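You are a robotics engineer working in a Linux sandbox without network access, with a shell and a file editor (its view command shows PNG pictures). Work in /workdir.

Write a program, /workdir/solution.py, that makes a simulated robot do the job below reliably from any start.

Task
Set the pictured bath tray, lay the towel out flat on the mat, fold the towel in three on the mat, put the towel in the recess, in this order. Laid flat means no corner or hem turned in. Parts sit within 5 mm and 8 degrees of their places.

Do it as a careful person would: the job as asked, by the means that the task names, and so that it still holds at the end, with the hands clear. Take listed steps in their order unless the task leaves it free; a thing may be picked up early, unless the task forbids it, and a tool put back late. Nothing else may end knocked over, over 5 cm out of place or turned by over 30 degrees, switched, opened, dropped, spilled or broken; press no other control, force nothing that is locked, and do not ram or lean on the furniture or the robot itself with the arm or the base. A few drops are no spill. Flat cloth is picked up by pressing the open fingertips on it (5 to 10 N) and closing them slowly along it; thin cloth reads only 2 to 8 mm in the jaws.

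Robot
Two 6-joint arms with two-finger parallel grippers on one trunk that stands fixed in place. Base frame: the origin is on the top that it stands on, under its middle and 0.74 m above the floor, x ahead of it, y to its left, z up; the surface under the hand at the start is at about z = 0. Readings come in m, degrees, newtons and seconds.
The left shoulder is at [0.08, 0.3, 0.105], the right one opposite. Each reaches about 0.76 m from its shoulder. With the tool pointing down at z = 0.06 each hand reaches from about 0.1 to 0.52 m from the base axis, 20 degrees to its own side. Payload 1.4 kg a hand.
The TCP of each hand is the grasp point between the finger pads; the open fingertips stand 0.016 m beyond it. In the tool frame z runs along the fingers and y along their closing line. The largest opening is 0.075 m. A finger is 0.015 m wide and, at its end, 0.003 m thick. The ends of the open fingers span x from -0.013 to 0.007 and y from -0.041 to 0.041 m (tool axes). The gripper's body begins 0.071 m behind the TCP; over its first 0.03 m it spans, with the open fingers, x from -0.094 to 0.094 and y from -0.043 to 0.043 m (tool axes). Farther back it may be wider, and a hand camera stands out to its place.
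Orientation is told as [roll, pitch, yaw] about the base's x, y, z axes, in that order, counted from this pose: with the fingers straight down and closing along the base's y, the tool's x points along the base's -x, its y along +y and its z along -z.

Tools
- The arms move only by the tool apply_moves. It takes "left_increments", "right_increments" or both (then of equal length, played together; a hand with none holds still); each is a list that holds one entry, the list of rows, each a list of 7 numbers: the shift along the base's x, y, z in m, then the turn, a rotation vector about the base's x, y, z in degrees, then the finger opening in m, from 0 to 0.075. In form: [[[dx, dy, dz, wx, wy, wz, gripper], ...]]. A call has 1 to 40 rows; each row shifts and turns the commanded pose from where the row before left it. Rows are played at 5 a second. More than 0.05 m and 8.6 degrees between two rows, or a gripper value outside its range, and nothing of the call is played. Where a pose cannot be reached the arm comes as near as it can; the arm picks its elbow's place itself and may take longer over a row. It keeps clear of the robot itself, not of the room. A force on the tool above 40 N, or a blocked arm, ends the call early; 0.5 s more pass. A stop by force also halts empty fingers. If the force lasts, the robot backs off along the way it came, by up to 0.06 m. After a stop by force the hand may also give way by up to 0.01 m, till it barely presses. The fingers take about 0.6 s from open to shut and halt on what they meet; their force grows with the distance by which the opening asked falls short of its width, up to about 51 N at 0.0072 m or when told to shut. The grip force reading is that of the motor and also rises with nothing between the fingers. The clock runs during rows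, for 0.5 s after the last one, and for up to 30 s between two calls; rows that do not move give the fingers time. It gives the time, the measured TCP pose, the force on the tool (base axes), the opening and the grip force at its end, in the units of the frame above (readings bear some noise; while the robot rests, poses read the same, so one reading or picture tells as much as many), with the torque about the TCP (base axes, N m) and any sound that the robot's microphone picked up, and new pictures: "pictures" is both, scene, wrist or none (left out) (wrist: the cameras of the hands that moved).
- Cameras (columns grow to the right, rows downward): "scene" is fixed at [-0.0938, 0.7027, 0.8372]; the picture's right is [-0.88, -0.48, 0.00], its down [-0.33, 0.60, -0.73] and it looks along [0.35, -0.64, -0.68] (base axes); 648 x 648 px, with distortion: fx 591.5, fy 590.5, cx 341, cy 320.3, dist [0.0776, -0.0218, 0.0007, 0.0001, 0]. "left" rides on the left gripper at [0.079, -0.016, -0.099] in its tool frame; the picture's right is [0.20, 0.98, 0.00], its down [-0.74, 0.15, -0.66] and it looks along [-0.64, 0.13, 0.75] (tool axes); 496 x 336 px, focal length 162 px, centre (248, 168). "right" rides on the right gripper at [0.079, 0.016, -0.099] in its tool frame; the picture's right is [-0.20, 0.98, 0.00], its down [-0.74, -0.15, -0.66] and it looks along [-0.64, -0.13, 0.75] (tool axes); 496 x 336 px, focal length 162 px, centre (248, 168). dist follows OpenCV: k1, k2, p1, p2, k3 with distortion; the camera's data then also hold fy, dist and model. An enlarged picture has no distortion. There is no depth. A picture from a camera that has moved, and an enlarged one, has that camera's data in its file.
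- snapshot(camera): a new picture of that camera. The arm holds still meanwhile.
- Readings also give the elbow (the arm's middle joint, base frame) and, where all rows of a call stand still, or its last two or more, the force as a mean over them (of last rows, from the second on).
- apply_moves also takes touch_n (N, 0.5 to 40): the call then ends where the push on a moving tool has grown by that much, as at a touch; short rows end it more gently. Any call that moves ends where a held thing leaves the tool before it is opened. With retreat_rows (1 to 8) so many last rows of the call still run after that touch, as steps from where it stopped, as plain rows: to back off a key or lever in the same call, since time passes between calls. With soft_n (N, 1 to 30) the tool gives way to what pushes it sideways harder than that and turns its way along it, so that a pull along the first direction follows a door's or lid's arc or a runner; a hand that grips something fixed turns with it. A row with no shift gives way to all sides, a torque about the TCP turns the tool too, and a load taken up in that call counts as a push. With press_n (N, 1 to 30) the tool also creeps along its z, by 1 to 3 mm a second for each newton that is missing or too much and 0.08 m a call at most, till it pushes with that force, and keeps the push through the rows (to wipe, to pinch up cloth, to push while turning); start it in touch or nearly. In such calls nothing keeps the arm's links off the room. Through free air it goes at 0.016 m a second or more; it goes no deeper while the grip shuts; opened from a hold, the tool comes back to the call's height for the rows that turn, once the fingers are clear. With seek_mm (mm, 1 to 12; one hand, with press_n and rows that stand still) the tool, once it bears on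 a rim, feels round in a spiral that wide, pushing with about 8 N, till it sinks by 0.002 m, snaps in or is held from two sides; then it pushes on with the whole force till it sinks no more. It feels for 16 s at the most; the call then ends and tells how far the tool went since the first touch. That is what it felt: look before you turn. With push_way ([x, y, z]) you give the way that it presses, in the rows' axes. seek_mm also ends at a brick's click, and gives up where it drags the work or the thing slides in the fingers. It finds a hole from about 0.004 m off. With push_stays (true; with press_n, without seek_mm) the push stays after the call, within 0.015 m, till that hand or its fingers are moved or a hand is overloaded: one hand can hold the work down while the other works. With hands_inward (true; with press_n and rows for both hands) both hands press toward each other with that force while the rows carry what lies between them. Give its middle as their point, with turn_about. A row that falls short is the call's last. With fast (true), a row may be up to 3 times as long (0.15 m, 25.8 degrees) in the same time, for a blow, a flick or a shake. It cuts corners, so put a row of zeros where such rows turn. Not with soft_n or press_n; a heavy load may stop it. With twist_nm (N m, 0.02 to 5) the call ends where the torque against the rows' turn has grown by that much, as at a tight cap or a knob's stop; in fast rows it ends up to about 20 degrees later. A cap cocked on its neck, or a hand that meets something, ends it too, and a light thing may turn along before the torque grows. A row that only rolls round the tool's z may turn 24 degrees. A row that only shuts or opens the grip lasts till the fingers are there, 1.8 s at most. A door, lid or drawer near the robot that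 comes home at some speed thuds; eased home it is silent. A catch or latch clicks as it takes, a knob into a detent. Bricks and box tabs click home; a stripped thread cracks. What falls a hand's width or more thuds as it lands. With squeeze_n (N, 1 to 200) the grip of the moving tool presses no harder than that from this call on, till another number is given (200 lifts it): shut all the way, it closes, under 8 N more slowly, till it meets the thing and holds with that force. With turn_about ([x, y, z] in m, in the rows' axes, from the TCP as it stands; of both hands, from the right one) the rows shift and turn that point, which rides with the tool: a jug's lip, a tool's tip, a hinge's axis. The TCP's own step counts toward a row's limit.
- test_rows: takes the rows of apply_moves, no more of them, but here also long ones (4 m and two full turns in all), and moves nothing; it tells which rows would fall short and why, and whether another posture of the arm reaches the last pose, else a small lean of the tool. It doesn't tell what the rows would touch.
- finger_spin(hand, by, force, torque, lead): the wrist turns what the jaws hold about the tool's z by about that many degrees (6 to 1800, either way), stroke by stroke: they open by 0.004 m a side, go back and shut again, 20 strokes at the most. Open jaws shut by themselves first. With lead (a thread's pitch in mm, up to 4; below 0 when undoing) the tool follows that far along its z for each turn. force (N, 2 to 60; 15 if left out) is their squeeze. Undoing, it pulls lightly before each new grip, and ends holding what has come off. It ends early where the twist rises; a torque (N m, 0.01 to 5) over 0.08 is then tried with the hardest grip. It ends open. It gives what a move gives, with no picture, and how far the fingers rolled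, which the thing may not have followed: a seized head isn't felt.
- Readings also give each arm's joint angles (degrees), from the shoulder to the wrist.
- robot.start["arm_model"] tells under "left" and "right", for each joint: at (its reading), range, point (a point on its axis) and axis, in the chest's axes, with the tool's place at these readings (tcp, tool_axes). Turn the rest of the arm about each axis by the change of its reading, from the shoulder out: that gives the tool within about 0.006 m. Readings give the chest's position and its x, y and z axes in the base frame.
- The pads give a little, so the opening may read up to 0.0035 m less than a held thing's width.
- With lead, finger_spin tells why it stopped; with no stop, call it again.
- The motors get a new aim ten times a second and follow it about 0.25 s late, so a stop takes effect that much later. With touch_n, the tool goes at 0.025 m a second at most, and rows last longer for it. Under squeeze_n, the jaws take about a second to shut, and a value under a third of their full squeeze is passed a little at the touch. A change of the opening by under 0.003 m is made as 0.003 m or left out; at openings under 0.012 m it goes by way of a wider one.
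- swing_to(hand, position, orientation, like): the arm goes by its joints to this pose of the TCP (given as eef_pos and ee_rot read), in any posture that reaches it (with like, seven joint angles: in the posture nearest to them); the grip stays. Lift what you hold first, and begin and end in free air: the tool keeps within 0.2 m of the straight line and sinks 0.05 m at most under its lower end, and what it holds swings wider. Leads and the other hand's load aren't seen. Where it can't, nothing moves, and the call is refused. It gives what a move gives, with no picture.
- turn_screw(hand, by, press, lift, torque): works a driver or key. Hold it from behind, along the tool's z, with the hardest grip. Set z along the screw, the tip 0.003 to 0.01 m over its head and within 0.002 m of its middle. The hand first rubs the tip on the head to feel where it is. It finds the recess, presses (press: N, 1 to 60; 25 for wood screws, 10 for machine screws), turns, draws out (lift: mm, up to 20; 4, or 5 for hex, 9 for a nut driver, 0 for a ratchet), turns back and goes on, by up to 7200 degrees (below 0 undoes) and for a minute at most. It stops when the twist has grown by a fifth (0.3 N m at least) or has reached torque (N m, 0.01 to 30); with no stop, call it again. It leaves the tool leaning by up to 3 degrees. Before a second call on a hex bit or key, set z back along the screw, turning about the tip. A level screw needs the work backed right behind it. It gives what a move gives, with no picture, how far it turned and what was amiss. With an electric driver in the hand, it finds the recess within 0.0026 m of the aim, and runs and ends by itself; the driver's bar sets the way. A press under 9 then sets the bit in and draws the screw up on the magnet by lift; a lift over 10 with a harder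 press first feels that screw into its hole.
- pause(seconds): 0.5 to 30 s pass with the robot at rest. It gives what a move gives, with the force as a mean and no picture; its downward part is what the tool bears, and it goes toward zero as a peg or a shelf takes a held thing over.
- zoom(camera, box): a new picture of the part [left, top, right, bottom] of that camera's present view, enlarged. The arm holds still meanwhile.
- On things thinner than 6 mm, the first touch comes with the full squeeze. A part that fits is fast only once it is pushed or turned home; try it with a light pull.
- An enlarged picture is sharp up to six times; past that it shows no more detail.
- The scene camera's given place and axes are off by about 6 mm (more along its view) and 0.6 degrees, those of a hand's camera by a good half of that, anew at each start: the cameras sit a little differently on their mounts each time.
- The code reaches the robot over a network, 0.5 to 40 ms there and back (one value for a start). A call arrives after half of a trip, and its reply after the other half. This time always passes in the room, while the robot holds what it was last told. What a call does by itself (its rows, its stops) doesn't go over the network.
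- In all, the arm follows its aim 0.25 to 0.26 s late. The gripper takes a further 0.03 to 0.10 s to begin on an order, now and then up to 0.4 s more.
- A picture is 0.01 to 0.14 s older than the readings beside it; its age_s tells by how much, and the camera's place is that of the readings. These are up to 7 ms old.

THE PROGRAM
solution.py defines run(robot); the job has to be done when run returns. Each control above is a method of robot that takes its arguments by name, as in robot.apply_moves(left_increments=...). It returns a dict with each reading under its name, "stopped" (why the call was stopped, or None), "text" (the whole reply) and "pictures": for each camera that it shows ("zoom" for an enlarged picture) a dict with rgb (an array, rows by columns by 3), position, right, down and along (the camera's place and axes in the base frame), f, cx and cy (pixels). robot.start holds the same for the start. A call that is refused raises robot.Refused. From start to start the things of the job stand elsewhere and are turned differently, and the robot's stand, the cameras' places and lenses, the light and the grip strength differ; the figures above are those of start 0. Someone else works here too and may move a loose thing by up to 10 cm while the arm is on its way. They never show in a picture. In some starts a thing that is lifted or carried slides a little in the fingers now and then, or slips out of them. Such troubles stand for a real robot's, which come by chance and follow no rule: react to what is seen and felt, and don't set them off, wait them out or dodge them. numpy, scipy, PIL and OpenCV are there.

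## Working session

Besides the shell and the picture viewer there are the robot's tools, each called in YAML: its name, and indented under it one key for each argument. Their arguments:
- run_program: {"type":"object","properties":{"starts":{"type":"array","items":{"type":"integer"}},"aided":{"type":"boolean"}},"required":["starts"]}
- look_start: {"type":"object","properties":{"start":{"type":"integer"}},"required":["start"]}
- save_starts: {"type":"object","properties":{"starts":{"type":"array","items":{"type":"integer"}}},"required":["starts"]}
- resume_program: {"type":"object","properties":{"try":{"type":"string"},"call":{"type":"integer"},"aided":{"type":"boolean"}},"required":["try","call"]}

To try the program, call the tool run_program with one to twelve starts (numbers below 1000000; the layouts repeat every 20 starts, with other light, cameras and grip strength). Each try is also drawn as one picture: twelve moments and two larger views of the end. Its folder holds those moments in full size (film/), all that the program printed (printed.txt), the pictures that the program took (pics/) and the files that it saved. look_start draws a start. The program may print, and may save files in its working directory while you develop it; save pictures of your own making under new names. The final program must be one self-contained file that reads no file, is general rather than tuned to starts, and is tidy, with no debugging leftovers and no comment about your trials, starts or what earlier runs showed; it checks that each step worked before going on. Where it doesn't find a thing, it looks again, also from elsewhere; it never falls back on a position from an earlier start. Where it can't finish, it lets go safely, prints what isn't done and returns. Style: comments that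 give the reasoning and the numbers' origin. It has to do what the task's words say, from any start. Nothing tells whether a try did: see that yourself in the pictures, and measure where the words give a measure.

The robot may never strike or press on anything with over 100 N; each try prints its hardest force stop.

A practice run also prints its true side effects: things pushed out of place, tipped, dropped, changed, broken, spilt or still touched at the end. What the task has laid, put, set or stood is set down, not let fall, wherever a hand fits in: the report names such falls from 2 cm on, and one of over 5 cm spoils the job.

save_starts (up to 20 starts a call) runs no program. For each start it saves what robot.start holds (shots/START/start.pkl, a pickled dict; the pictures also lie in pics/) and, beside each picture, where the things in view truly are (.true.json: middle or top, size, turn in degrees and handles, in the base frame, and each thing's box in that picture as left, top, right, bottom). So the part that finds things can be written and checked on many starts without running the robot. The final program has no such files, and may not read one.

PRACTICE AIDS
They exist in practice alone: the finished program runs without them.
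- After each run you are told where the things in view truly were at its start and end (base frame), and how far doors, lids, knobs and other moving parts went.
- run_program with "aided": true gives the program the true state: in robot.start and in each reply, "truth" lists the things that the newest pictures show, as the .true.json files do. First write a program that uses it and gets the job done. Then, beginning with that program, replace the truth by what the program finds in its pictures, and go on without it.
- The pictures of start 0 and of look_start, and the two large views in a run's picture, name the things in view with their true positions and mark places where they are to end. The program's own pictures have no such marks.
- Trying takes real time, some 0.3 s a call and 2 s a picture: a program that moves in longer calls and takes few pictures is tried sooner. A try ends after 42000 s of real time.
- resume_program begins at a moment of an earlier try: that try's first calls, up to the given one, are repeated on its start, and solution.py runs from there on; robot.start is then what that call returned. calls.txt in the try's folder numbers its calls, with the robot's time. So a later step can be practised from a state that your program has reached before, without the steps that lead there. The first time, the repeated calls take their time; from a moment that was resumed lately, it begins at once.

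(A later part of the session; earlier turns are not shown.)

```bash
cd /workdir; ls; ls src dev runs; cat src/a_geometry.py
```

```text
dev
pics
runs
shots
solution.py
src
start0
v
dev:
a1.py
a2.py
a3.py
core0.py
core1.py
e1.py
e2.py
grip.pkl
kin0.py
lib.py
model.py
mont.py
reach.py
t1.py
trk.pkl
trk0.py
trk1.py
vis0.py

runs:
002_start6
003_start16
004_start0
004_start16
004_start19
004_start8

src:
a_geometry.py
b_vision.py
import copy
import itertools
import math

import cv2
import numpy as np
from scipy import ndimage
from scipy.spatial.transform import Rotation

# Lengths are in metres and angles in radians unless a name or comment says degrees.
# A pose is a 4x4 matrix in the base frame.
DEG = math.pi / 180
UP = np.array([0.0, 0.0, 1.0])
FULL_OPEN = 0.075
TIP = 0.016  # the fingertips stand this far beyond the TCP


class Trouble(Exception):
    """A step could not be done; the text says which."""


# ---------------------------------------------------------------- geometry

def rot(vector):
    return cv2.Rodrigues(np.asarray(vector, float))[0]


def rotvec(matrix):
    return Rotation.from_matrix(matrix).as_rotvec()


def pose(place, axes=None):
    result = np.eye(4)
    result[:3, 3] = place
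    if axes is not None:
        result[:3, :3] = axes
    return result


def flat_pose(x, y, yaw, z=0.0):
    return pose([x, y, z], rot(yaw * UP))


def apply(frame, points):
    return np.asarray(points, float) @ frame[:3, :3].T + frame[:3, 3]


def inverse(frame):
    return pose(-frame[:3, :3].T @ frame[:3, 3], frame[:3, :3].T)


def nudged(frame, step):
    """The pose shifted by step[:3] and turned about its own origin by step[3:] (base axes)."""
    return pose(frame[:3, 3] + step[:3], rot(step[3:]) @ frame[:3, :3])


def shifted(frame, shift):
    return pose(frame[:3, 3] + shift, frame[:3, :3])


def between(start, end, share):
    turn = rotvec(end[:3, :3] @ start[:3, :3].T)
    return nudged(start, share * np.r_[end[:3, 3] - start[:3, 3], turn])


def norm(vector):
    return float(np.linalg.norm(vector))


def unit(vector):
    return np.asarray(vector, float) / max(norm(vector), 1e-12)


def heading(vector):
    return math.atan2(vector[1], vector[0])


def level(angle):
    return np.array([math.cos(angle), math.sin(angle), 0.0])


def wrap(angle, period=2 * math.pi):
    return (angle + period / 2) % period - period / 2


def tool_axes(yaw, tilt=0.0, toward=None):
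    """Fingers down, turned by yaw, then leant by tilt so that they point toward a heading."""
    toward = yaw if toward is None else toward
    return rot(tilt * level(toward - 90 * DEG)) @ rot(yaw * UP) @ np.diag([-1.0, 1.0, -1.0])


def box_corners(xs, ys, zs):
    return np.array(list(itertools.product(xs, ys, zs)), float)


def hand_solids(width):
    """Convex parts of the hand in the tool frame: two wedge fingers and the body.

    Tip and body sizes are from the robot's description, the wedges from its pictures."""
    wedge = np.vstack([box_corners((-0.008, 0.007), (0, 0.003), (TIP,)),
                       box_corners((-0.085, 0.007), (0, 0.022), (-0.062, -0.075))])
    fingers = [(wedge + [0, width / 2, 0]) * [1, side, 1] for side in (-1, 1)]
    return fingers + [box_corners((-0.09, -0.003), (-0.043, 0.043), (-0.064, -0.1))]


# ---------------------------------------------------------------- the arm

class Arm:
    """One arm: base yaw, three pitches, wrist yaw and roll.

    Joint vectors are motor angles. `error` holds what the calibration has learnt of how the
    real arm differs from them, so `hand` and `solve` deal in true poses."""

    # With these motor angles the upper arm stands upright and the tool points along +x.
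    STRAIGHT = np.radians([0, 0, 90, 0, 90, 0])
    AXES = np.array([[0, 0, 1], [0, 1, 0], [0, 1, 0], [0, 1, 0], [0, 0, 1], [1, 0, 0]], float)
    # One sigma of the unknowns: joint zeros (the description's 2 to 6 degrees), sag per N m
    # of four joints, the camera's seat (shift, turn) and the arm's foot (shift, lean).
    ERROR_SIGMA = np.r_[[2.5 * DEG] * 6, np.radians([0.3, 0.3, 1.0, 1.0]),
                        [0.0035] * 3, [0.4 * DEG] * 3, [0.0015] * 3, [0.2 * DEG] * 2]

    def __init__(self, name, start):
        self.name = name
        model = start["arm_model"][name]
        self.used = [i for i, axis in enumerate(model["axis"]) if any(axis)]
        self.limits = np.radians(model["range"])[self.used]
        frame, points, axes = pose(start["chest position"]), [], []
        for i, angle in zip(self.used, self.STRAIGHT):
            axis, point = unit(model["axis"][i]), np.array(model["point"][i])
            points.append(apply(frame, point))
            axes.append(frame[:3, :3] @ axis)
            turn = rot(axis * (angle - model["at"][i] * DEG))
            frame = frame @ pose(point - turn @ point, turn)
        self.signs = np.sign(np.sum(np.array(axes) * self.AXES, axis=1))
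        points[4] = points[5] = np.array([points[4][0], points[0][1], points[5][2]])  # where both axes cross
        self.foot = points[0]
        self.links = np.diff(points + [apply(frame, model["tcp"])], axis=0) * [1, 0, 1]
        self.error = np.zeros(len(self.ERROR_SIGMA))
        # Friction stops each joint about this far short of its command; refined while moving.
        self.lag = np.radians([0.33, 0.8, 0.9, 0.45, 0.4, 0.7])
        self.read(start)
        self.command = self.q.copy()
        self.grip = min(self.width, FULL_OPEN)
        self.mount = inverse(self.chain(self.q)[0]) @ camera_pose(start["pictures"][name])

    def read(self, reply):
        axes = Rotation.from_euler("xyz", reply[self.name + "_ee_rot"], degrees=True).as_matrix()
        coarse = np.radians(reply[self.name + "_joint angles"])[self.used]
        # The pose is read ten times finer than the joints, so the angles are taken from it.
        fine = self.unchain(pose(reply[self.name + "_eef_pos"], axes @ tool_axes(0)))
        self.q = fine if fine is not None and np.abs(fine - coarse).max() < 0.4 * DEG else coarse
        self.width = reply[self.name + "_gripper_width"]
        self.force = np.array(reply[self.name + "_ft_force"])

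    def chain(self, q):
        """Tool pose, joint points and joint axes of a perfect arm."""
        axes, place, points, hinges = np.eye(3), self.foot, [], []
        for axis, link, sign, angle in zip(self.AXES, self.links, self.signs, q - self.STRAIGHT):
            points.append(place)
            hinges.append(sign * axes @ axis)
            axes = axes @ rot(axis * sign * angle)
            place = place + axes @ link
        tool = axes @ np.array([[0, 0, 1.0], [0, 1, 0], [-1, 0, 0]])
        return pose(place, tool), np.array(points), np.array(hinges)

    def unchain(self, tool):
        """The inverse of `chain` with the elbow up, or None."""
        wrist = apply(tool, [self.links[5][2], 0, -self.links[5][0]]) - self.foot
        swing = heading(wrist)
        along, across, up = rot(-swing * UP) @ tool[:3, 2]
        pitch, yaw = math.atan2(-up, along), math.asin(np.clip(across, -1, 1))
        r = math.hypot(*wrist[:2]) - self.links[0][0] - self.links[3][0] * math.cos(pitch)
        z = wrist[2] - self.links[0][2] + self.links[3][0] * math.sin(pitch)
        upper, fore = norm(self.links[1]), norm(self.links[2])
        cosine = (r * r + z * z - upper * upper - fore * fore) / (2 * upper * fore)
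        if abs(cosine) > 1:
            return None
        bend = math.acos(cosine)
        shoulder = math.atan2(r, z) - math.atan2(fore * math.sin(bend), upper + fore * cosine)
        elbow = bend - math.atan2(self.links[2][0], self.links[2][2])
        closing = (rot(swing * UP) @ rot([0, pitch, 0]) @ rot(yaw * UP)).T @ tool[:3, 1]
        angles = [swing, shoulder, elbow, wrap(pitch - shoulder - elbow), yaw,
                  math.atan2(closing[2], closing[1])]
        return self.STRAIGHT + self.signs * angles

    def load(self, q):
        """Rough gravity torque (N m) on the three pitches and the wrist yaw; sag grows with it."""
        _, shoulder, elbow, wrist, yaw, _ = (q - self.STRAIGHT) * self.signs
        pitch = shoulder + elbow + wrist
        hand = 1.5 * math.cos(pitch) * math.cos(yaw)
        fore = hand + 5.0 * math.cos(shoulder + elbow - 0.24)
        return np.array([fore + 8.3 * math.sin(shoulder), fore, hand,
                         -self.signs[4] * math.sin(pitch) * math.sin(yaw)])

    def slip(self, q):
        """True joint angles less the motors' angles."""
        return self.error[:6] + np.r_[0, self.error[6:10] * self.load(q), 0]

    def stand(self):
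        """Shift and lean of the whole arm about its foot."""
        lean = rot(np.r_[self.error[19:21], 0])
        return pose(self.foot + self.error[16:19] - lean @ self.foot, lean)

    def hand(self, q=None):
        q = self.q if q is None else q
        return self.stand() @ self.chain(q + self.slip(q))[0]

    def camera(self, q=None):
        return self.hand(q) @ nudged(self.mount, self.error[10:16])

    def camera_slopes(self, q):
        """How the camera shifts and turns with each entry of `error`."""
        tool, points, hinges = self.chain(q + self.slip(q))
        eye = apply(tool, self.mount[:3, 3])
        joints = np.vstack([np.cross(hinges, eye - points).T, hinges.T])
        lean = np.vstack([np.cross(np.eye(3)[:2], eye - self.foot).T, np.eye(3)[:, :2]])
        return np.hstack([joints, joints[:, 1:5] * self.load(q), np.kron(np.eye(2), tool[:3, :3]),
                          np.eye(6)[:, :3], lean])

    def solve(self, tool, margin=2.5 * DEG):
        """Motor angles that put the real hand at this pose, or None."""
        true = self.unchain(inverse(self.stand()) @ tool)
        if true is None:
            return None
        q = true - self.slip(true - self.slip(true))
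        # A nearly straight elbow (14 degrees) makes the joints race, so it counts as a limit.
        inside = (q > self.limits[:, 0] + margin).all() and (q < self.limits[:, 1] - margin).all()
        return q if inside and q[2] > 28 * DEG else None

    def bearing(self, place):
        return heading(np.asarray(place[:2]) - self.foot[:2])


def camera_pose(picture):
    u, _, v = np.linalg.svd(np.array([picture["right"], picture["down"], picture["along"]]).T)
    return pose(picture["position"], u @ v)
```

```bash
cd /workdir; cat src/b_vision.py; cat dev/lib.py dev/t1.py
```

```text
# ---------------------------------------------------------------- pictures

class View:
    """A picture with the pose of its camera and a mask of what the own hand hides."""

    def __init__(self, picture, frame, white=None):
        self.frame = frame
        self.rgb = np.asarray(picture["rgb"])
        self.size = np.array(self.rgb.shape[1::-1])
        self.focal = np.array([picture["f"], picture.get("fy", picture["f"])])
        self.centre = np.array([picture["cx"], picture["cy"]])
        self.dist = picture.get("dist")
        self.smooth = cv2.GaussianBlur(self.rgb.astype(np.float32), (0, 0), 0.7)
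        self.white = self.find_white() if white is None else white
        self.hidden = np.zeros(self.rgb.shape[:2], np.float32)

    def find_white(self):
        """The table's colour: the commonest bright, unclipped, nearly grey one."""
        pixels = self.smooth[::3, ::3].reshape(-1, 3)
        red, blue, _ = tint(pixels, np.ones(3)).T
        grey = (abs(red - 0.03) < 0.13) & (abs(blue + 0.15) < 0.22)
        grey &= (pixels.max(axis=1) < 245) & (pixels[:, 1] > 90)
        return np.median(pixels[grey], axis=0) if grey.sum() > 50 else np.array([180.0, 175, 150])

    def at(self, frame):
        other = copy.copy(self)
        other.frame = frame
        return other

    @property
    def eye(self):
        return self.frame[:3, 3]

    def depth(self, points):
        return (np.asarray(points) - self.eye) @ self.frame[:3, 2]

    def project(self, points):
        local = (np.asarray(points) - self.eye) @ self.frame[:3, :3]
        flat = local[..., :2] / np.maximum(local[..., 2:], 1e-3)
        if self.dist is not None:  # the tangential terms are below a tenth of a pixel
            square = np.minimum(np.sum(flat * flat, axis=-1, keepdims=True), 1.5)
            flat = flat * (1 + square * (self.dist[0] + square * (self.dist[1] + square * self.dist[4])))
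        return flat * self.focal + self.centre

    def on_plane(self, pixels, z):
        """Where the pixels' rays meet a level plane (for cameras without distortion)."""
        flat = (np.asarray(pixels, float) - self.centre) / self.focal
        rays = np.concatenate([flat, np.ones_like(flat[..., :1])], axis=-1) @ self.frame[:3, :3].T
        return self.eye + rays * (z - self.eye[2]) / np.minimum(rays[..., 2:], -1e-3)

    def sample(self, pixels, image=None):
        image = self.smooth if image is None else image
        grid = np.clip(pixels - 0.5, -9, 9999).astype(np.float32).reshape(-1, pixels.shape[-2], 2)
        values = cv2.remap(image, grid, None, cv2.INTER_LINEAR, borderMode=cv2.BORDER_REPLICATE)
        return values.reshape(pixels.shape[:-1] + image.shape[2:])

    def shows(self, pixels):
        inside = ((pixels > 1) & (pixels < self.size - 1)).all(axis=-1)
        return inside & (self.sample(pixels, self.hidden) < 0.1)

    def hide(self, points, rim=0.002):
        """Mask a convex solid, with a rim for the error of its place."""
        if self.depth(points).min() > 0.005:
            hull = cv2.convexHull(np.clip(self.project(points) - 0.5, -9999, 9999).round().astype(np.int32))
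            cv2.fillConvexPoly(self.hidden, hull, 1.0)
            thickness = 2 * rim * self.focal[0] / self.depth(points).mean()
            cv2.polylines(self.hidden, [hull], True, 1.0, max(1, round(thickness)))

    def tint(self, pixels):
        return tint(self.sample(pixels), self.white)


def tint(rgb, white):
    """Log red/green, log blue/green and log brightness against the table's colour.

    The first two hardly change in shadow or with the camera's colour cast."""
    logs = np.log((rgb + 6.0) / (white + 6.0))
    return np.stack([logs[..., 0] - logs[..., 1], logs[..., 2] - logs[..., 1], logs[..., 1]], axis=-1)


def above(value, limit, softness):
    return np.clip((value - limit) / (2 * softness) + 0.5, 0, 1)


def like_wood(t):
    return above(t[..., 0] - t[..., 1], 0.35, 0.12) * above(t[..., 0], 0.0, 0.05)


def like_mat(t):
    return above(-t[..., 0], 0.17, 0.06) * above(-t[..., 1], -0.16, 0.05)


def like_towel(t):
    return above(t[..., 1], 0.17, 0.06) * above(t[..., 1] - t[..., 0], 0.26, 0.08)


def table_grid(x_range, y_range, step):
    """Points on the table; the first index runs along x, the second along y."""
    x, y = np.meshgrid(np.arange(*x_range, step), np.arange(*y_range, step), indexing="ij")
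    return np.stack([x, y, np.zeros_like(x)], axis=-1)


# ---------------------------------------------------------------- fitting models to edges

# What an edge of a model looks like, going outward across it.
ANY_EDGE, WOOD_ENDS, WOOD_DARKENS, MAT_ENDS, HOLLOW_ENDS = range(5)


def find_edges(view, pixels, normals, kinds, reach):
    """For each sample, the offset along its normal to the best edge within its reach (or NaN)."""
    span = math.ceil(reach.max()) + 2
    steps = np.arange(-span, span + 0.1, 0.5)
    line = pixels[:, None] + steps[None, :, None] * normals[:, None]
    along = normals[:, None, ::-1] * [1, -1]
    colours = sum(view.sample(line + k * along) for k in (-1, 0, 1)) / 3
    steps, kinds = steps[4:-4], kinds[:, None]
    change = colours[:, 5:-3] - colours[:, 3:-5]
    inner, outer = tint(colours[:, :-8], view.white), tint(colours[:, 8:], view.white)
    brighter = change.sum(axis=2) / math.sqrt(3)
    slope = np.select([kinds == WOOD_DARKENS, kinds == HOLLOW_ENDS], [-brighter, brighter],
                      np.linalg.norm(change, axis=2))
    warm_in, warm_out = inner[..., 0] - inner[..., 1], outer[..., 0] - outer[..., 1]
    fitting = np.select(
        [kinds == WOOD_ENDS, kinds == WOOD_DARKENS, kinds == MAT_ENDS, kinds == HOLLOW_ENDS],
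        [(warm_in > 0.2) & (warm_in > warm_out + 0.13), warm_in > 0.2,
         (inner[..., 0] < -0.12) & (outer[..., 0] > inner[..., 0] + 0.06),
         (warm_in > 0.15) & (warm_out > 0.15)], True)
    fitting &= (slope >= np.roll(slope, 1, axis=1)) & (slope >= np.roll(slope, -1, axis=1))
    fitting &= view.shows(line[:, 4:-4]) & (abs(steps) < reach[:, None])
    # Grain grows with the root of the brightness; beyond 3 times the grain, nearness counts more.
    strength = slope / np.sqrt(colours[:, 4:-4].mean(axis=2) + 10)
    score = np.minimum(strength, 2.4 + 0.2 * strength) * np.exp(-0.7 * (steps / reach[:, None]) ** 2) * fitting
    rows, best = np.arange(len(pixels)), np.clip(score.argmax(axis=1), 1, len(steps) - 2)
    before, peak, after = slope[rows, best - 1], slope[rows, best], slope[rows, best + 1]
    offsets = steps[best] + 0.25 * (before - after) / np.minimum(before - 2 * peak + after, -1e-6)
    return np.where(score[rows, best] > 0.5, offsets, np.nan)


def slopes_of(function, x):
    value = function(x)
    return value, np.stack([(function(x + 1e-6 * e) - value) / 1e-6 for e in np.eye(len(x))], axis=-1)


def fit_edges(model, prior, start=None, doubt=1.0):
    """Fit unknowns x (mean zero, covariance `prior`) so that a model's edges lie on the pictures'.

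    model(x) yields (view, pixels_of, normals, kinds, pixels per metre) for each picture.
    The search narrows round by round from `doubt` times the prior's spread. Returns x, its
    covariance and the number of samples in view and of those that found their edge."""
    x = np.zeros(len(prior)) if start is None else start.copy()
    pull, covariance, count, found = np.linalg.inv(prior), prior, 0, 0
    for share in (1.0, 0.6, 0.3, 0.1, 0.0):
        parts, count = [], 0
        for view, pixels_of, normals, kinds, scale in model(x):
            pixels, slopes = slopes_of(pixels_of, x)
            keep = view.shows(pixels) if len(pixels) else np.zeros(0, bool)
            if not keep.any():
                continue
            slopes = np.einsum("ni,nij->nj", normals, slopes)[keep]
            # Edges are good to a quarter of a pixel and the models to a quarter of a millimetre.
            noise = np.hypot(0.25, 0.00025 * scale[keep])
            spread = doubt * share * np.sqrt(np.einsum("ni,ij,nj->n", slopes, prior, slopes))
            reach = np.minimum(2.5 * spread + 1 + 3.5 * noise, 30)
            offsets = find_edges(view, pixels[keep], normals[keep], kinds[keep], reach)
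            good = np.isfinite(offsets)
            parts.append(np.column_stack([offsets, noise, reach, slopes])[good])
            count += keep.sum()
        data = np.vstack(parts) if parts else np.zeros((0, 3 + len(x)))
        offsets, noise, reach, slopes = data[:, 0], data[:, 1], data[:, 2], data[:, 3:]
        step = np.zeros(len(x))
        for tolerance in (1.0, 0.5, 0.3, 0.2, 0.15, 0.15):
            misses = offsets - slopes @ step
            # Neighbouring samples err together, so each counts as a ninth of a measurement.
            weights = 1 / (1 + (misses / np.maximum(noise, tolerance * reach)) ** 2) / (3 * noise) ** 2
            covariance = np.linalg.inv(pull + slopes.T @ (weights[:, None] * slopes))
            step = covariance @ (slopes.T @ (weights * offsets) - pull @ x)
        x = x + step
        found = int(np.sum(abs(offsets - slopes @ step) < 2.5 * noise))
    return x, covariance, int(count), found


def outward(view, points, tangents):
    """Outward picture normals of an outline that runs anticlockwise seen from above."""
    along = view.project(points + 1e-4 * tangents) - view.project(points)
    along /= np.linalg.norm(along, axis=1, keepdims=True) + 1e-12
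    return along[:, ::-1] * [-1, 1]


# ---------------------------------------------------------------- tray and mat

# The tray in its own frame: x along its length toward the mouthwash hole, y toward the recess.
# Outer sizes are the product's; the hollows were measured in enlarged pictures.
TRAY_HALF = np.array([0.175, 0.125])
TRAY_TOP = 0.024
ROW_Y = -0.072
HOLE_X = {"mouthwash": 0.1365, "lotion": 0.0743, "bath oil": 0.012, "tub": -0.0582}
POCKET_X, POCKET_HALF = -0.135, np.array([0.027, 0.0382])
RECESS_Y, RECESS_HALF, RECESS_FLOOR = 0.049, np.array([0.1667, 0.0677]), 0.006
MAT_HALF = 0.185


def rectangle(centre, half, z, step, trim):
    """Points and tangents along a rectangle, anticlockwise, leaving out its rounded corners."""
    corners = np.asarray(centre) + np.asarray(half) * [[-1, -1], [1, -1], [1, 1], [-1, 1]]
    rows = []
    for a, b in zip(corners, np.roll(corners, -1, axis=0)):
        way = unit(b - a)
        rows += [[*(a + s * way), z, *way, 0] for s in np.arange(trim, norm(b - a) - trim, step)]
    return np.array(rows)


def circle(centre, radius, z, count):
    turn = np.linspace(0, 2 * math.pi, count, endpoint=False)
    cos, sin = np.cos(turn), np.sin(turn)
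    return np.column_stack([centre[0] + radius * cos, centre[1] + radius * sin, z + 0 * cos, -sin, cos, 0 * cos])


# The hollows have a 2 mm chamfer; its lower edge is the one that shows.
TRAY_RIM = rectangle((0, 0), TRAY_HALF, TRAY_TOP - 0.0004, 0.006, 0.008)
TRAY_HOLLOWS = np.vstack(
    [rectangle((0, RECESS_Y), RECESS_HALF, TRAY_TOP - 0.002, 0.006, 0.008),
     rectangle((POCKET_X, ROW_Y), POCKET_HALF, TRAY_TOP - 0.002, 0.004, 0.004)]
    + [circle((x, ROW_Y), 0.0216 if name == "tub" else 0.0163, TRAY_TOP - 0.002, 20)
       for name, x in HOLE_X.items()])
MAT_RIM = rectangle((0, 0), (MAT_HALF, MAT_HALF), 0.0, 0.006, 0.016)


def inside_rectangle(points, place, half):
    """Distance inside (positive) a rectangle at place = (x, y, yaw)."""
    local = apply(inverse(flat_pose(*place)), points)
    return np.min(half - abs(local[..., :2]), axis=-1)


def card_clearance(points, tray):
    """Rough distance to the instruction card, which leans back behind the tray's far end."""
    x, y, z = np.moveaxis(apply(inverse(tray), points), -1, 0)
    gaps = np.stack([0.93 * (0.18 + 0.39 * z - x), abs(y - 0.035) - 0.195, z - 0.275])
    return np.linalg.norm(np.maximum(gaps, 0), axis=0) + np.minimum(gaps.max(axis=0), 0)


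class Survey:
    """A Kalman filter over both arms' errors and the places of tray and mat.

    Every hand picture that shows some of their edges improves it, and gets its own exact pose."""

    # What the arm model leaves unexplained in one picture, and how far the tray may creep.
    PICTURE_NOISE = np.r_[[0.0009] * 3, [0.17 * DEG] * 3, 0.0002, 0.0002, 0.03 * DEG, [1e-5] * 3]

    def __init__(self, arms, tray, mat):
        self.arms = arms
        self.places = np.r_[tray, mat]
        # The scene camera's 6 mm and 0.6 degrees make about 2 cm on the table.
        sigma = np.r_[Arm.ERROR_SIGMA, Arm.ERROR_SIGMA, [0.02, 0.02, 3 * DEG] * 2]
        self.covariance = np.diag(sigma ** 2)

    @property
    def tray(self):
        return flat_pose(*self.places[:3])

    @property
    def mat(self):
        return flat_pose(*self.places[3:])

    def doubt_tray(self):
        """Forget how exactly the tray's place was known."""
        self.covariance[-6:-3, -6:-3] += np.diag([0.03, 0.03, 8 * DEG]) ** 2

    def locate(self, view, arm, q):
        """The view with its camera's pose fitted to tray and mat, and whether the fit is sound."""
        count = len(Arm.ERROR_SIGMA)
        slopes = np.zeros((12, len(self.covariance)))
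        first = self.arms.index(arm) * count
        slopes[:6, first:first + count] = arm.camera_slopes(q)
        slopes[6:, -6:] = np.eye(6)
        prior = slopes @ self.covariance @ slopes.T + np.diag(self.PICTURE_NOISE ** 2)
        vague = np.sqrt(np.diag(prior)[[0, 1, 2, 6, 7, 9, 10]].max()) > 0.03 or self.spread(view, prior) > 5
        start = self.fit_areas(view, prior) if vague else None
        doubt = min(1.0, 3 / max(self.spread(view, prior), 1e-6)) if vague else 1.0
        x, covariance, seen, found = fit_edges(lambda x: [self.edges(view, x)], prior, start, doubt)
        pull = np.linalg.inv(prior)
        # 45 is far out for a chi-square of 12 degrees of freedom.
        if found < 25 or found < 0.35 * seen or x @ pull @ x > 45:
            return view, False
        gain = self.covariance @ slopes.T @ pull
        change = gain @ x
        self.covariance = self.covariance - gain @ (prior - covariance) @ gain.T
        for k, each in enumerate(self.arms):
            each.error = each.error + change[k * count:(k + 1) * count]
        # Hand back the pose as measured against the tray's filtered place.
        fitted = flat_pose(*(self.places[:3] + x[6:9]))
        self.places = self.places + change[-6:]
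        return view.at(self.tray @ inverse(fitted) @ nudged(view.frame, x[:6])), True

    def spread(self, view, prior):
        """How far off the expected edges may be, in pixels of a whole picture."""
        _, pixels_of, normals, _, _ = self.edges(view, np.zeros(12))
        pixels, slopes = slopes_of(pixels_of, np.zeros(12))
        keep = view.shows(pixels) if len(pixels) else []
        slopes = np.einsum("ni,nij->nj", normals, slopes)[keep]
        if not len(slopes):
            return 0.0
        spreads = np.sqrt(np.einsum("ni,ij,nj->n", slopes, prior, slopes))
        return float(np.percentile(spreads, 80)) * min(1.0, 170 / view.focal[0])

    def edges(self, view, x):
        seen = view.at(nudged(view.frame, x[:6]))
        tray, mat = flat_pose(*(self.places[:3] + x[6:9])), flat_pose(*(self.places[3:] + x[9:]))
        samples = np.vstack([TRAY_RIM, TRAY_HOLLOWS, MAT_RIM])
        on_mat = (np.arange(len(samples)) >= len(samples) - len(MAT_RIM))[:, None]
        points = np.where(on_mat, apply(mat, samples[:, :3]), apply(tray, samples[:, :3]))
        tangents = np.where(on_mat, samples[:, 3:] @ mat[:3, :3].T, samples[:, 3:] @ tray[:3, :3].T)
        sight = seen.eye - points
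        facing = np.sum(np.cross(tangents, UP) * sight, axis=1) > 0
        kinds = np.where(on_mat[:, 0], MAT_ENDS, HOLLOW_ENDS)
        kinds[:len(TRAY_RIM)] = np.where(facing[:len(TRAY_RIM)], WOOD_DARKENS, WOOD_ENDS)
        # The tray hides the mat's rim behind it, and the card stands on a part of it.
        grazing = points + sight * (TRAY_TOP + 0.003) / np.maximum(sight[:, 2:], 1e-3)
        covered = inside_rectangle(grazing, self.places[:3] + x[6:9], TRAY_HALF) > -0.002
        covered |= card_clearance(points, tray) < 0.004
        keep = (seen.depth(points) > 0.02) & ~(on_mat[:, 0] & covered)
        local, on_mat = samples[keep, :3], on_mat[keep]

        def pixels_of(x):
            placed = np.where(on_mat, apply(flat_pose(*(self.places[3:] + x[9:])), local),
                              apply(flat_pose(*(self.places[:3] + x[6:9])), local))
            return view.at(nudged(view.frame, x[:6])).project(placed)

        normals = outward(seen, points[keep], tangents[keep])
        return view, pixels_of, normals, kinds[keep], view.focal[0] / seen.depth(points[keep])

    def fit_areas(self, view, prior):
        """A first fit, from afar: lay the tray on the wooden pixels and the mat on the green ones."""
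        pixels = np.stack(np.meshgrid(*[np.arange(3.0, n, 6) for n in view.size]), axis=-1).reshape(-1, 2)
        colours = view.tint(pixels)
        ground = view.on_plane(pixels, 0.0)
        keep = view.shows(pixels) & (colours[:, 2] > -1.1) & (like_towel(colours) < 0.5)
        keep &= np.linalg.norm(ground - view.eye, axis=1) < 0.8
        pixels, colours = pixels[keep], colours[keep]
        labels = np.r_[like_wood(colours), like_mat(colours)]
        x, pull = np.zeros(12), np.linalg.inv(prior)

        def depths(x):
            seen = view.at(nudged(view.frame, x[:6]))
            tray = [inside_rectangle(seen.on_plane(pixels, z), self.places[:3] + x[6:9], TRAY_HALF)
                    for z in (0.0, TRAY_TOP)]
            mat = inside_rectangle(seen.on_plane(pixels, 0.0), self.places[3:] + x[9:], MAT_HALF)
            return np.r_[np.maximum(*tray), np.where(tray[1] > 0, np.minimum(mat, -tray[1]), mat)]

        for blur in (0.015, 0.015, 0.012, 0.01, 0.008, 0.006, 0.005, 0.004, 0.003, 0.003):
            depth, slopes = slopes_of(depths, x)
            share = 0.5 + 0.5 * np.tanh(depth / blur / 2)
            slopes = slopes * (share * (1 - share) / blur)[:, None]
            x = x + np.linalg.solve(pull + slopes.T @ slopes, slopes.T @ (labels - share) - pull @ x)
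        return x


def find_rectangle(view, likeness, half, z):
    """(x, y, yaw) of the rectangle of this colour on the table, or None; hidden parts do no harm."""
    step = 0.005
    grid = table_grid((-0.15, 0.95), (-0.85, 0.85), step)
    pixels = view.project(grid + z * UP)
    mask = (likeness(view.tint(pixels)) * view.shows(pixels)).astype(np.float32)
    reach = step * math.ceil((norm(half) + 0.04) / step)
    patch = table_grid((-reach, reach + step / 2), (-reach, reach + step / 2), step)
    best = (0.4 * 4 * half[0] * half[1] / step ** 2, None)  # at least 40 % of it must show
    for yaw in np.radians(np.arange(-90, 90, 3) if half[0] != half[1] else np.arange(-45, 45, 3)):
        depth = inside_rectangle(patch, (0, 0, yaw), half)
        kernel = np.where(depth > 0, 1.0, -1.0 * (depth > -0.03)).astype(np.float32)
        score = cv2.filter2D(mask, -1, kernel, borderType=cv2.BORDER_CONSTANT)
        cell = np.unravel_index(score.argmax(), score.shape)
        if score[cell] > best[0]:
            best = (score[cell], np.r_[grid[cell][:2], yaw])
    return best[1]


import sys,glob,json,pickle,os,time
import numpy as np,cv2
for _f in sorted(glob.glob('/workdir/src/*.py')): exec(compile(open(_f).read(),_f,'exec'))
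np.set_printoptions(precision=3,suppress=True,linewidth=170)
def start(i): return pickle.load(open(f'/workdir/shots/{i}/start.pkl','rb'))
def truth0(i):
    T={}
    for c in ['scene','left','right']:
        for t in json.load(open(f'/workdir/shots/{i}/pics/000_{c}.true.json'))['things']: T[t['name']]=t
    return T
def loadpic(path):
    c=json.load(open(path+'.json'));c['rgb']=cv2.imread(path+'.png')[...,::-1].copy();return c
def dots(view,pts,k=2,col=(255,0,0),im=None):
    if im is None: im=cv2.resize(view.rgb[...,::-1],None,fx=k,fy=k,interpolation=cv2.INTER_CUBIC)
    for u,v in np.clip(pts,-99,9999)*k: cv2.circle(im,(int(u),int(v)),1,col,-1)
    return im
def tile(ims,cols,out='/workdir/v/s.png'):
    h=max(i.shape[0] for i in ims);w=max(i.shape[1] for i in ims);rows=-(-len(ims)//cols);c=np.zeros((rows*h,cols*w,3),np.uint8)
    for k,i in enumerate(ims): c[k//cols*h:k//cols*h+i.shape[0],k%cols*w:k%cols*w+i.shape[1]]=i
    cv2.imwrite(out,c)
def label(im,t):
    im=np.ascontiguousarray(im);cv2.putText(im,t,(3,13),0,.45,(0,0,0),3);cv2.putText(im,t,(3,13),0,.45,(0,255,255),1);return im
from lib import *
for i in range(20):
    s=start(i);arms=[Arm(h,s) for h in('left','right')]
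    for a in arms: assert np.abs(a.chain(a.q)[0][:3,3]-s[a.name+'_eef_pos']).max()<2e-4
    sc=s['pictures']['scene'];v=View(sc,camera_pose(sc));t0=time.process_time()
    tray=find_rectangle(v,like_wood,TRAY_HALF,TRAY_TOP);mat=find_rectangle(v,like_mat,np.array([MAT_HALF]*2),0)
    T=truth0(i);rec=np.array(T['recess']['top'][:2])
    S=Survey(arms,tray,mat);out=''
    for a in arms:
        v=View(s['pictures'][a.name],a.camera())
        for P in hand_solids(a.width): v.hide(apply(a.hand(),P))
        w,ok=S.locate(v,a,a.q);out+=f' {ok} {np.degrees(rotvec(w.frame[:3,:3]@v.frame[:3,:3].T)).round(1)} w{v.white.round()}'
    print(i,((tray[:2]-rec+[0,.049])*1000).round(),round(tray[2]/DEG),((mat[:2]-rec-[.005,.271])*1000).round(),round(mat[2]/DEG),out,round(time.process_time()-t0,2),arms[1].mount[:3,3]*1000,s['pictures']['right']['f'])
```

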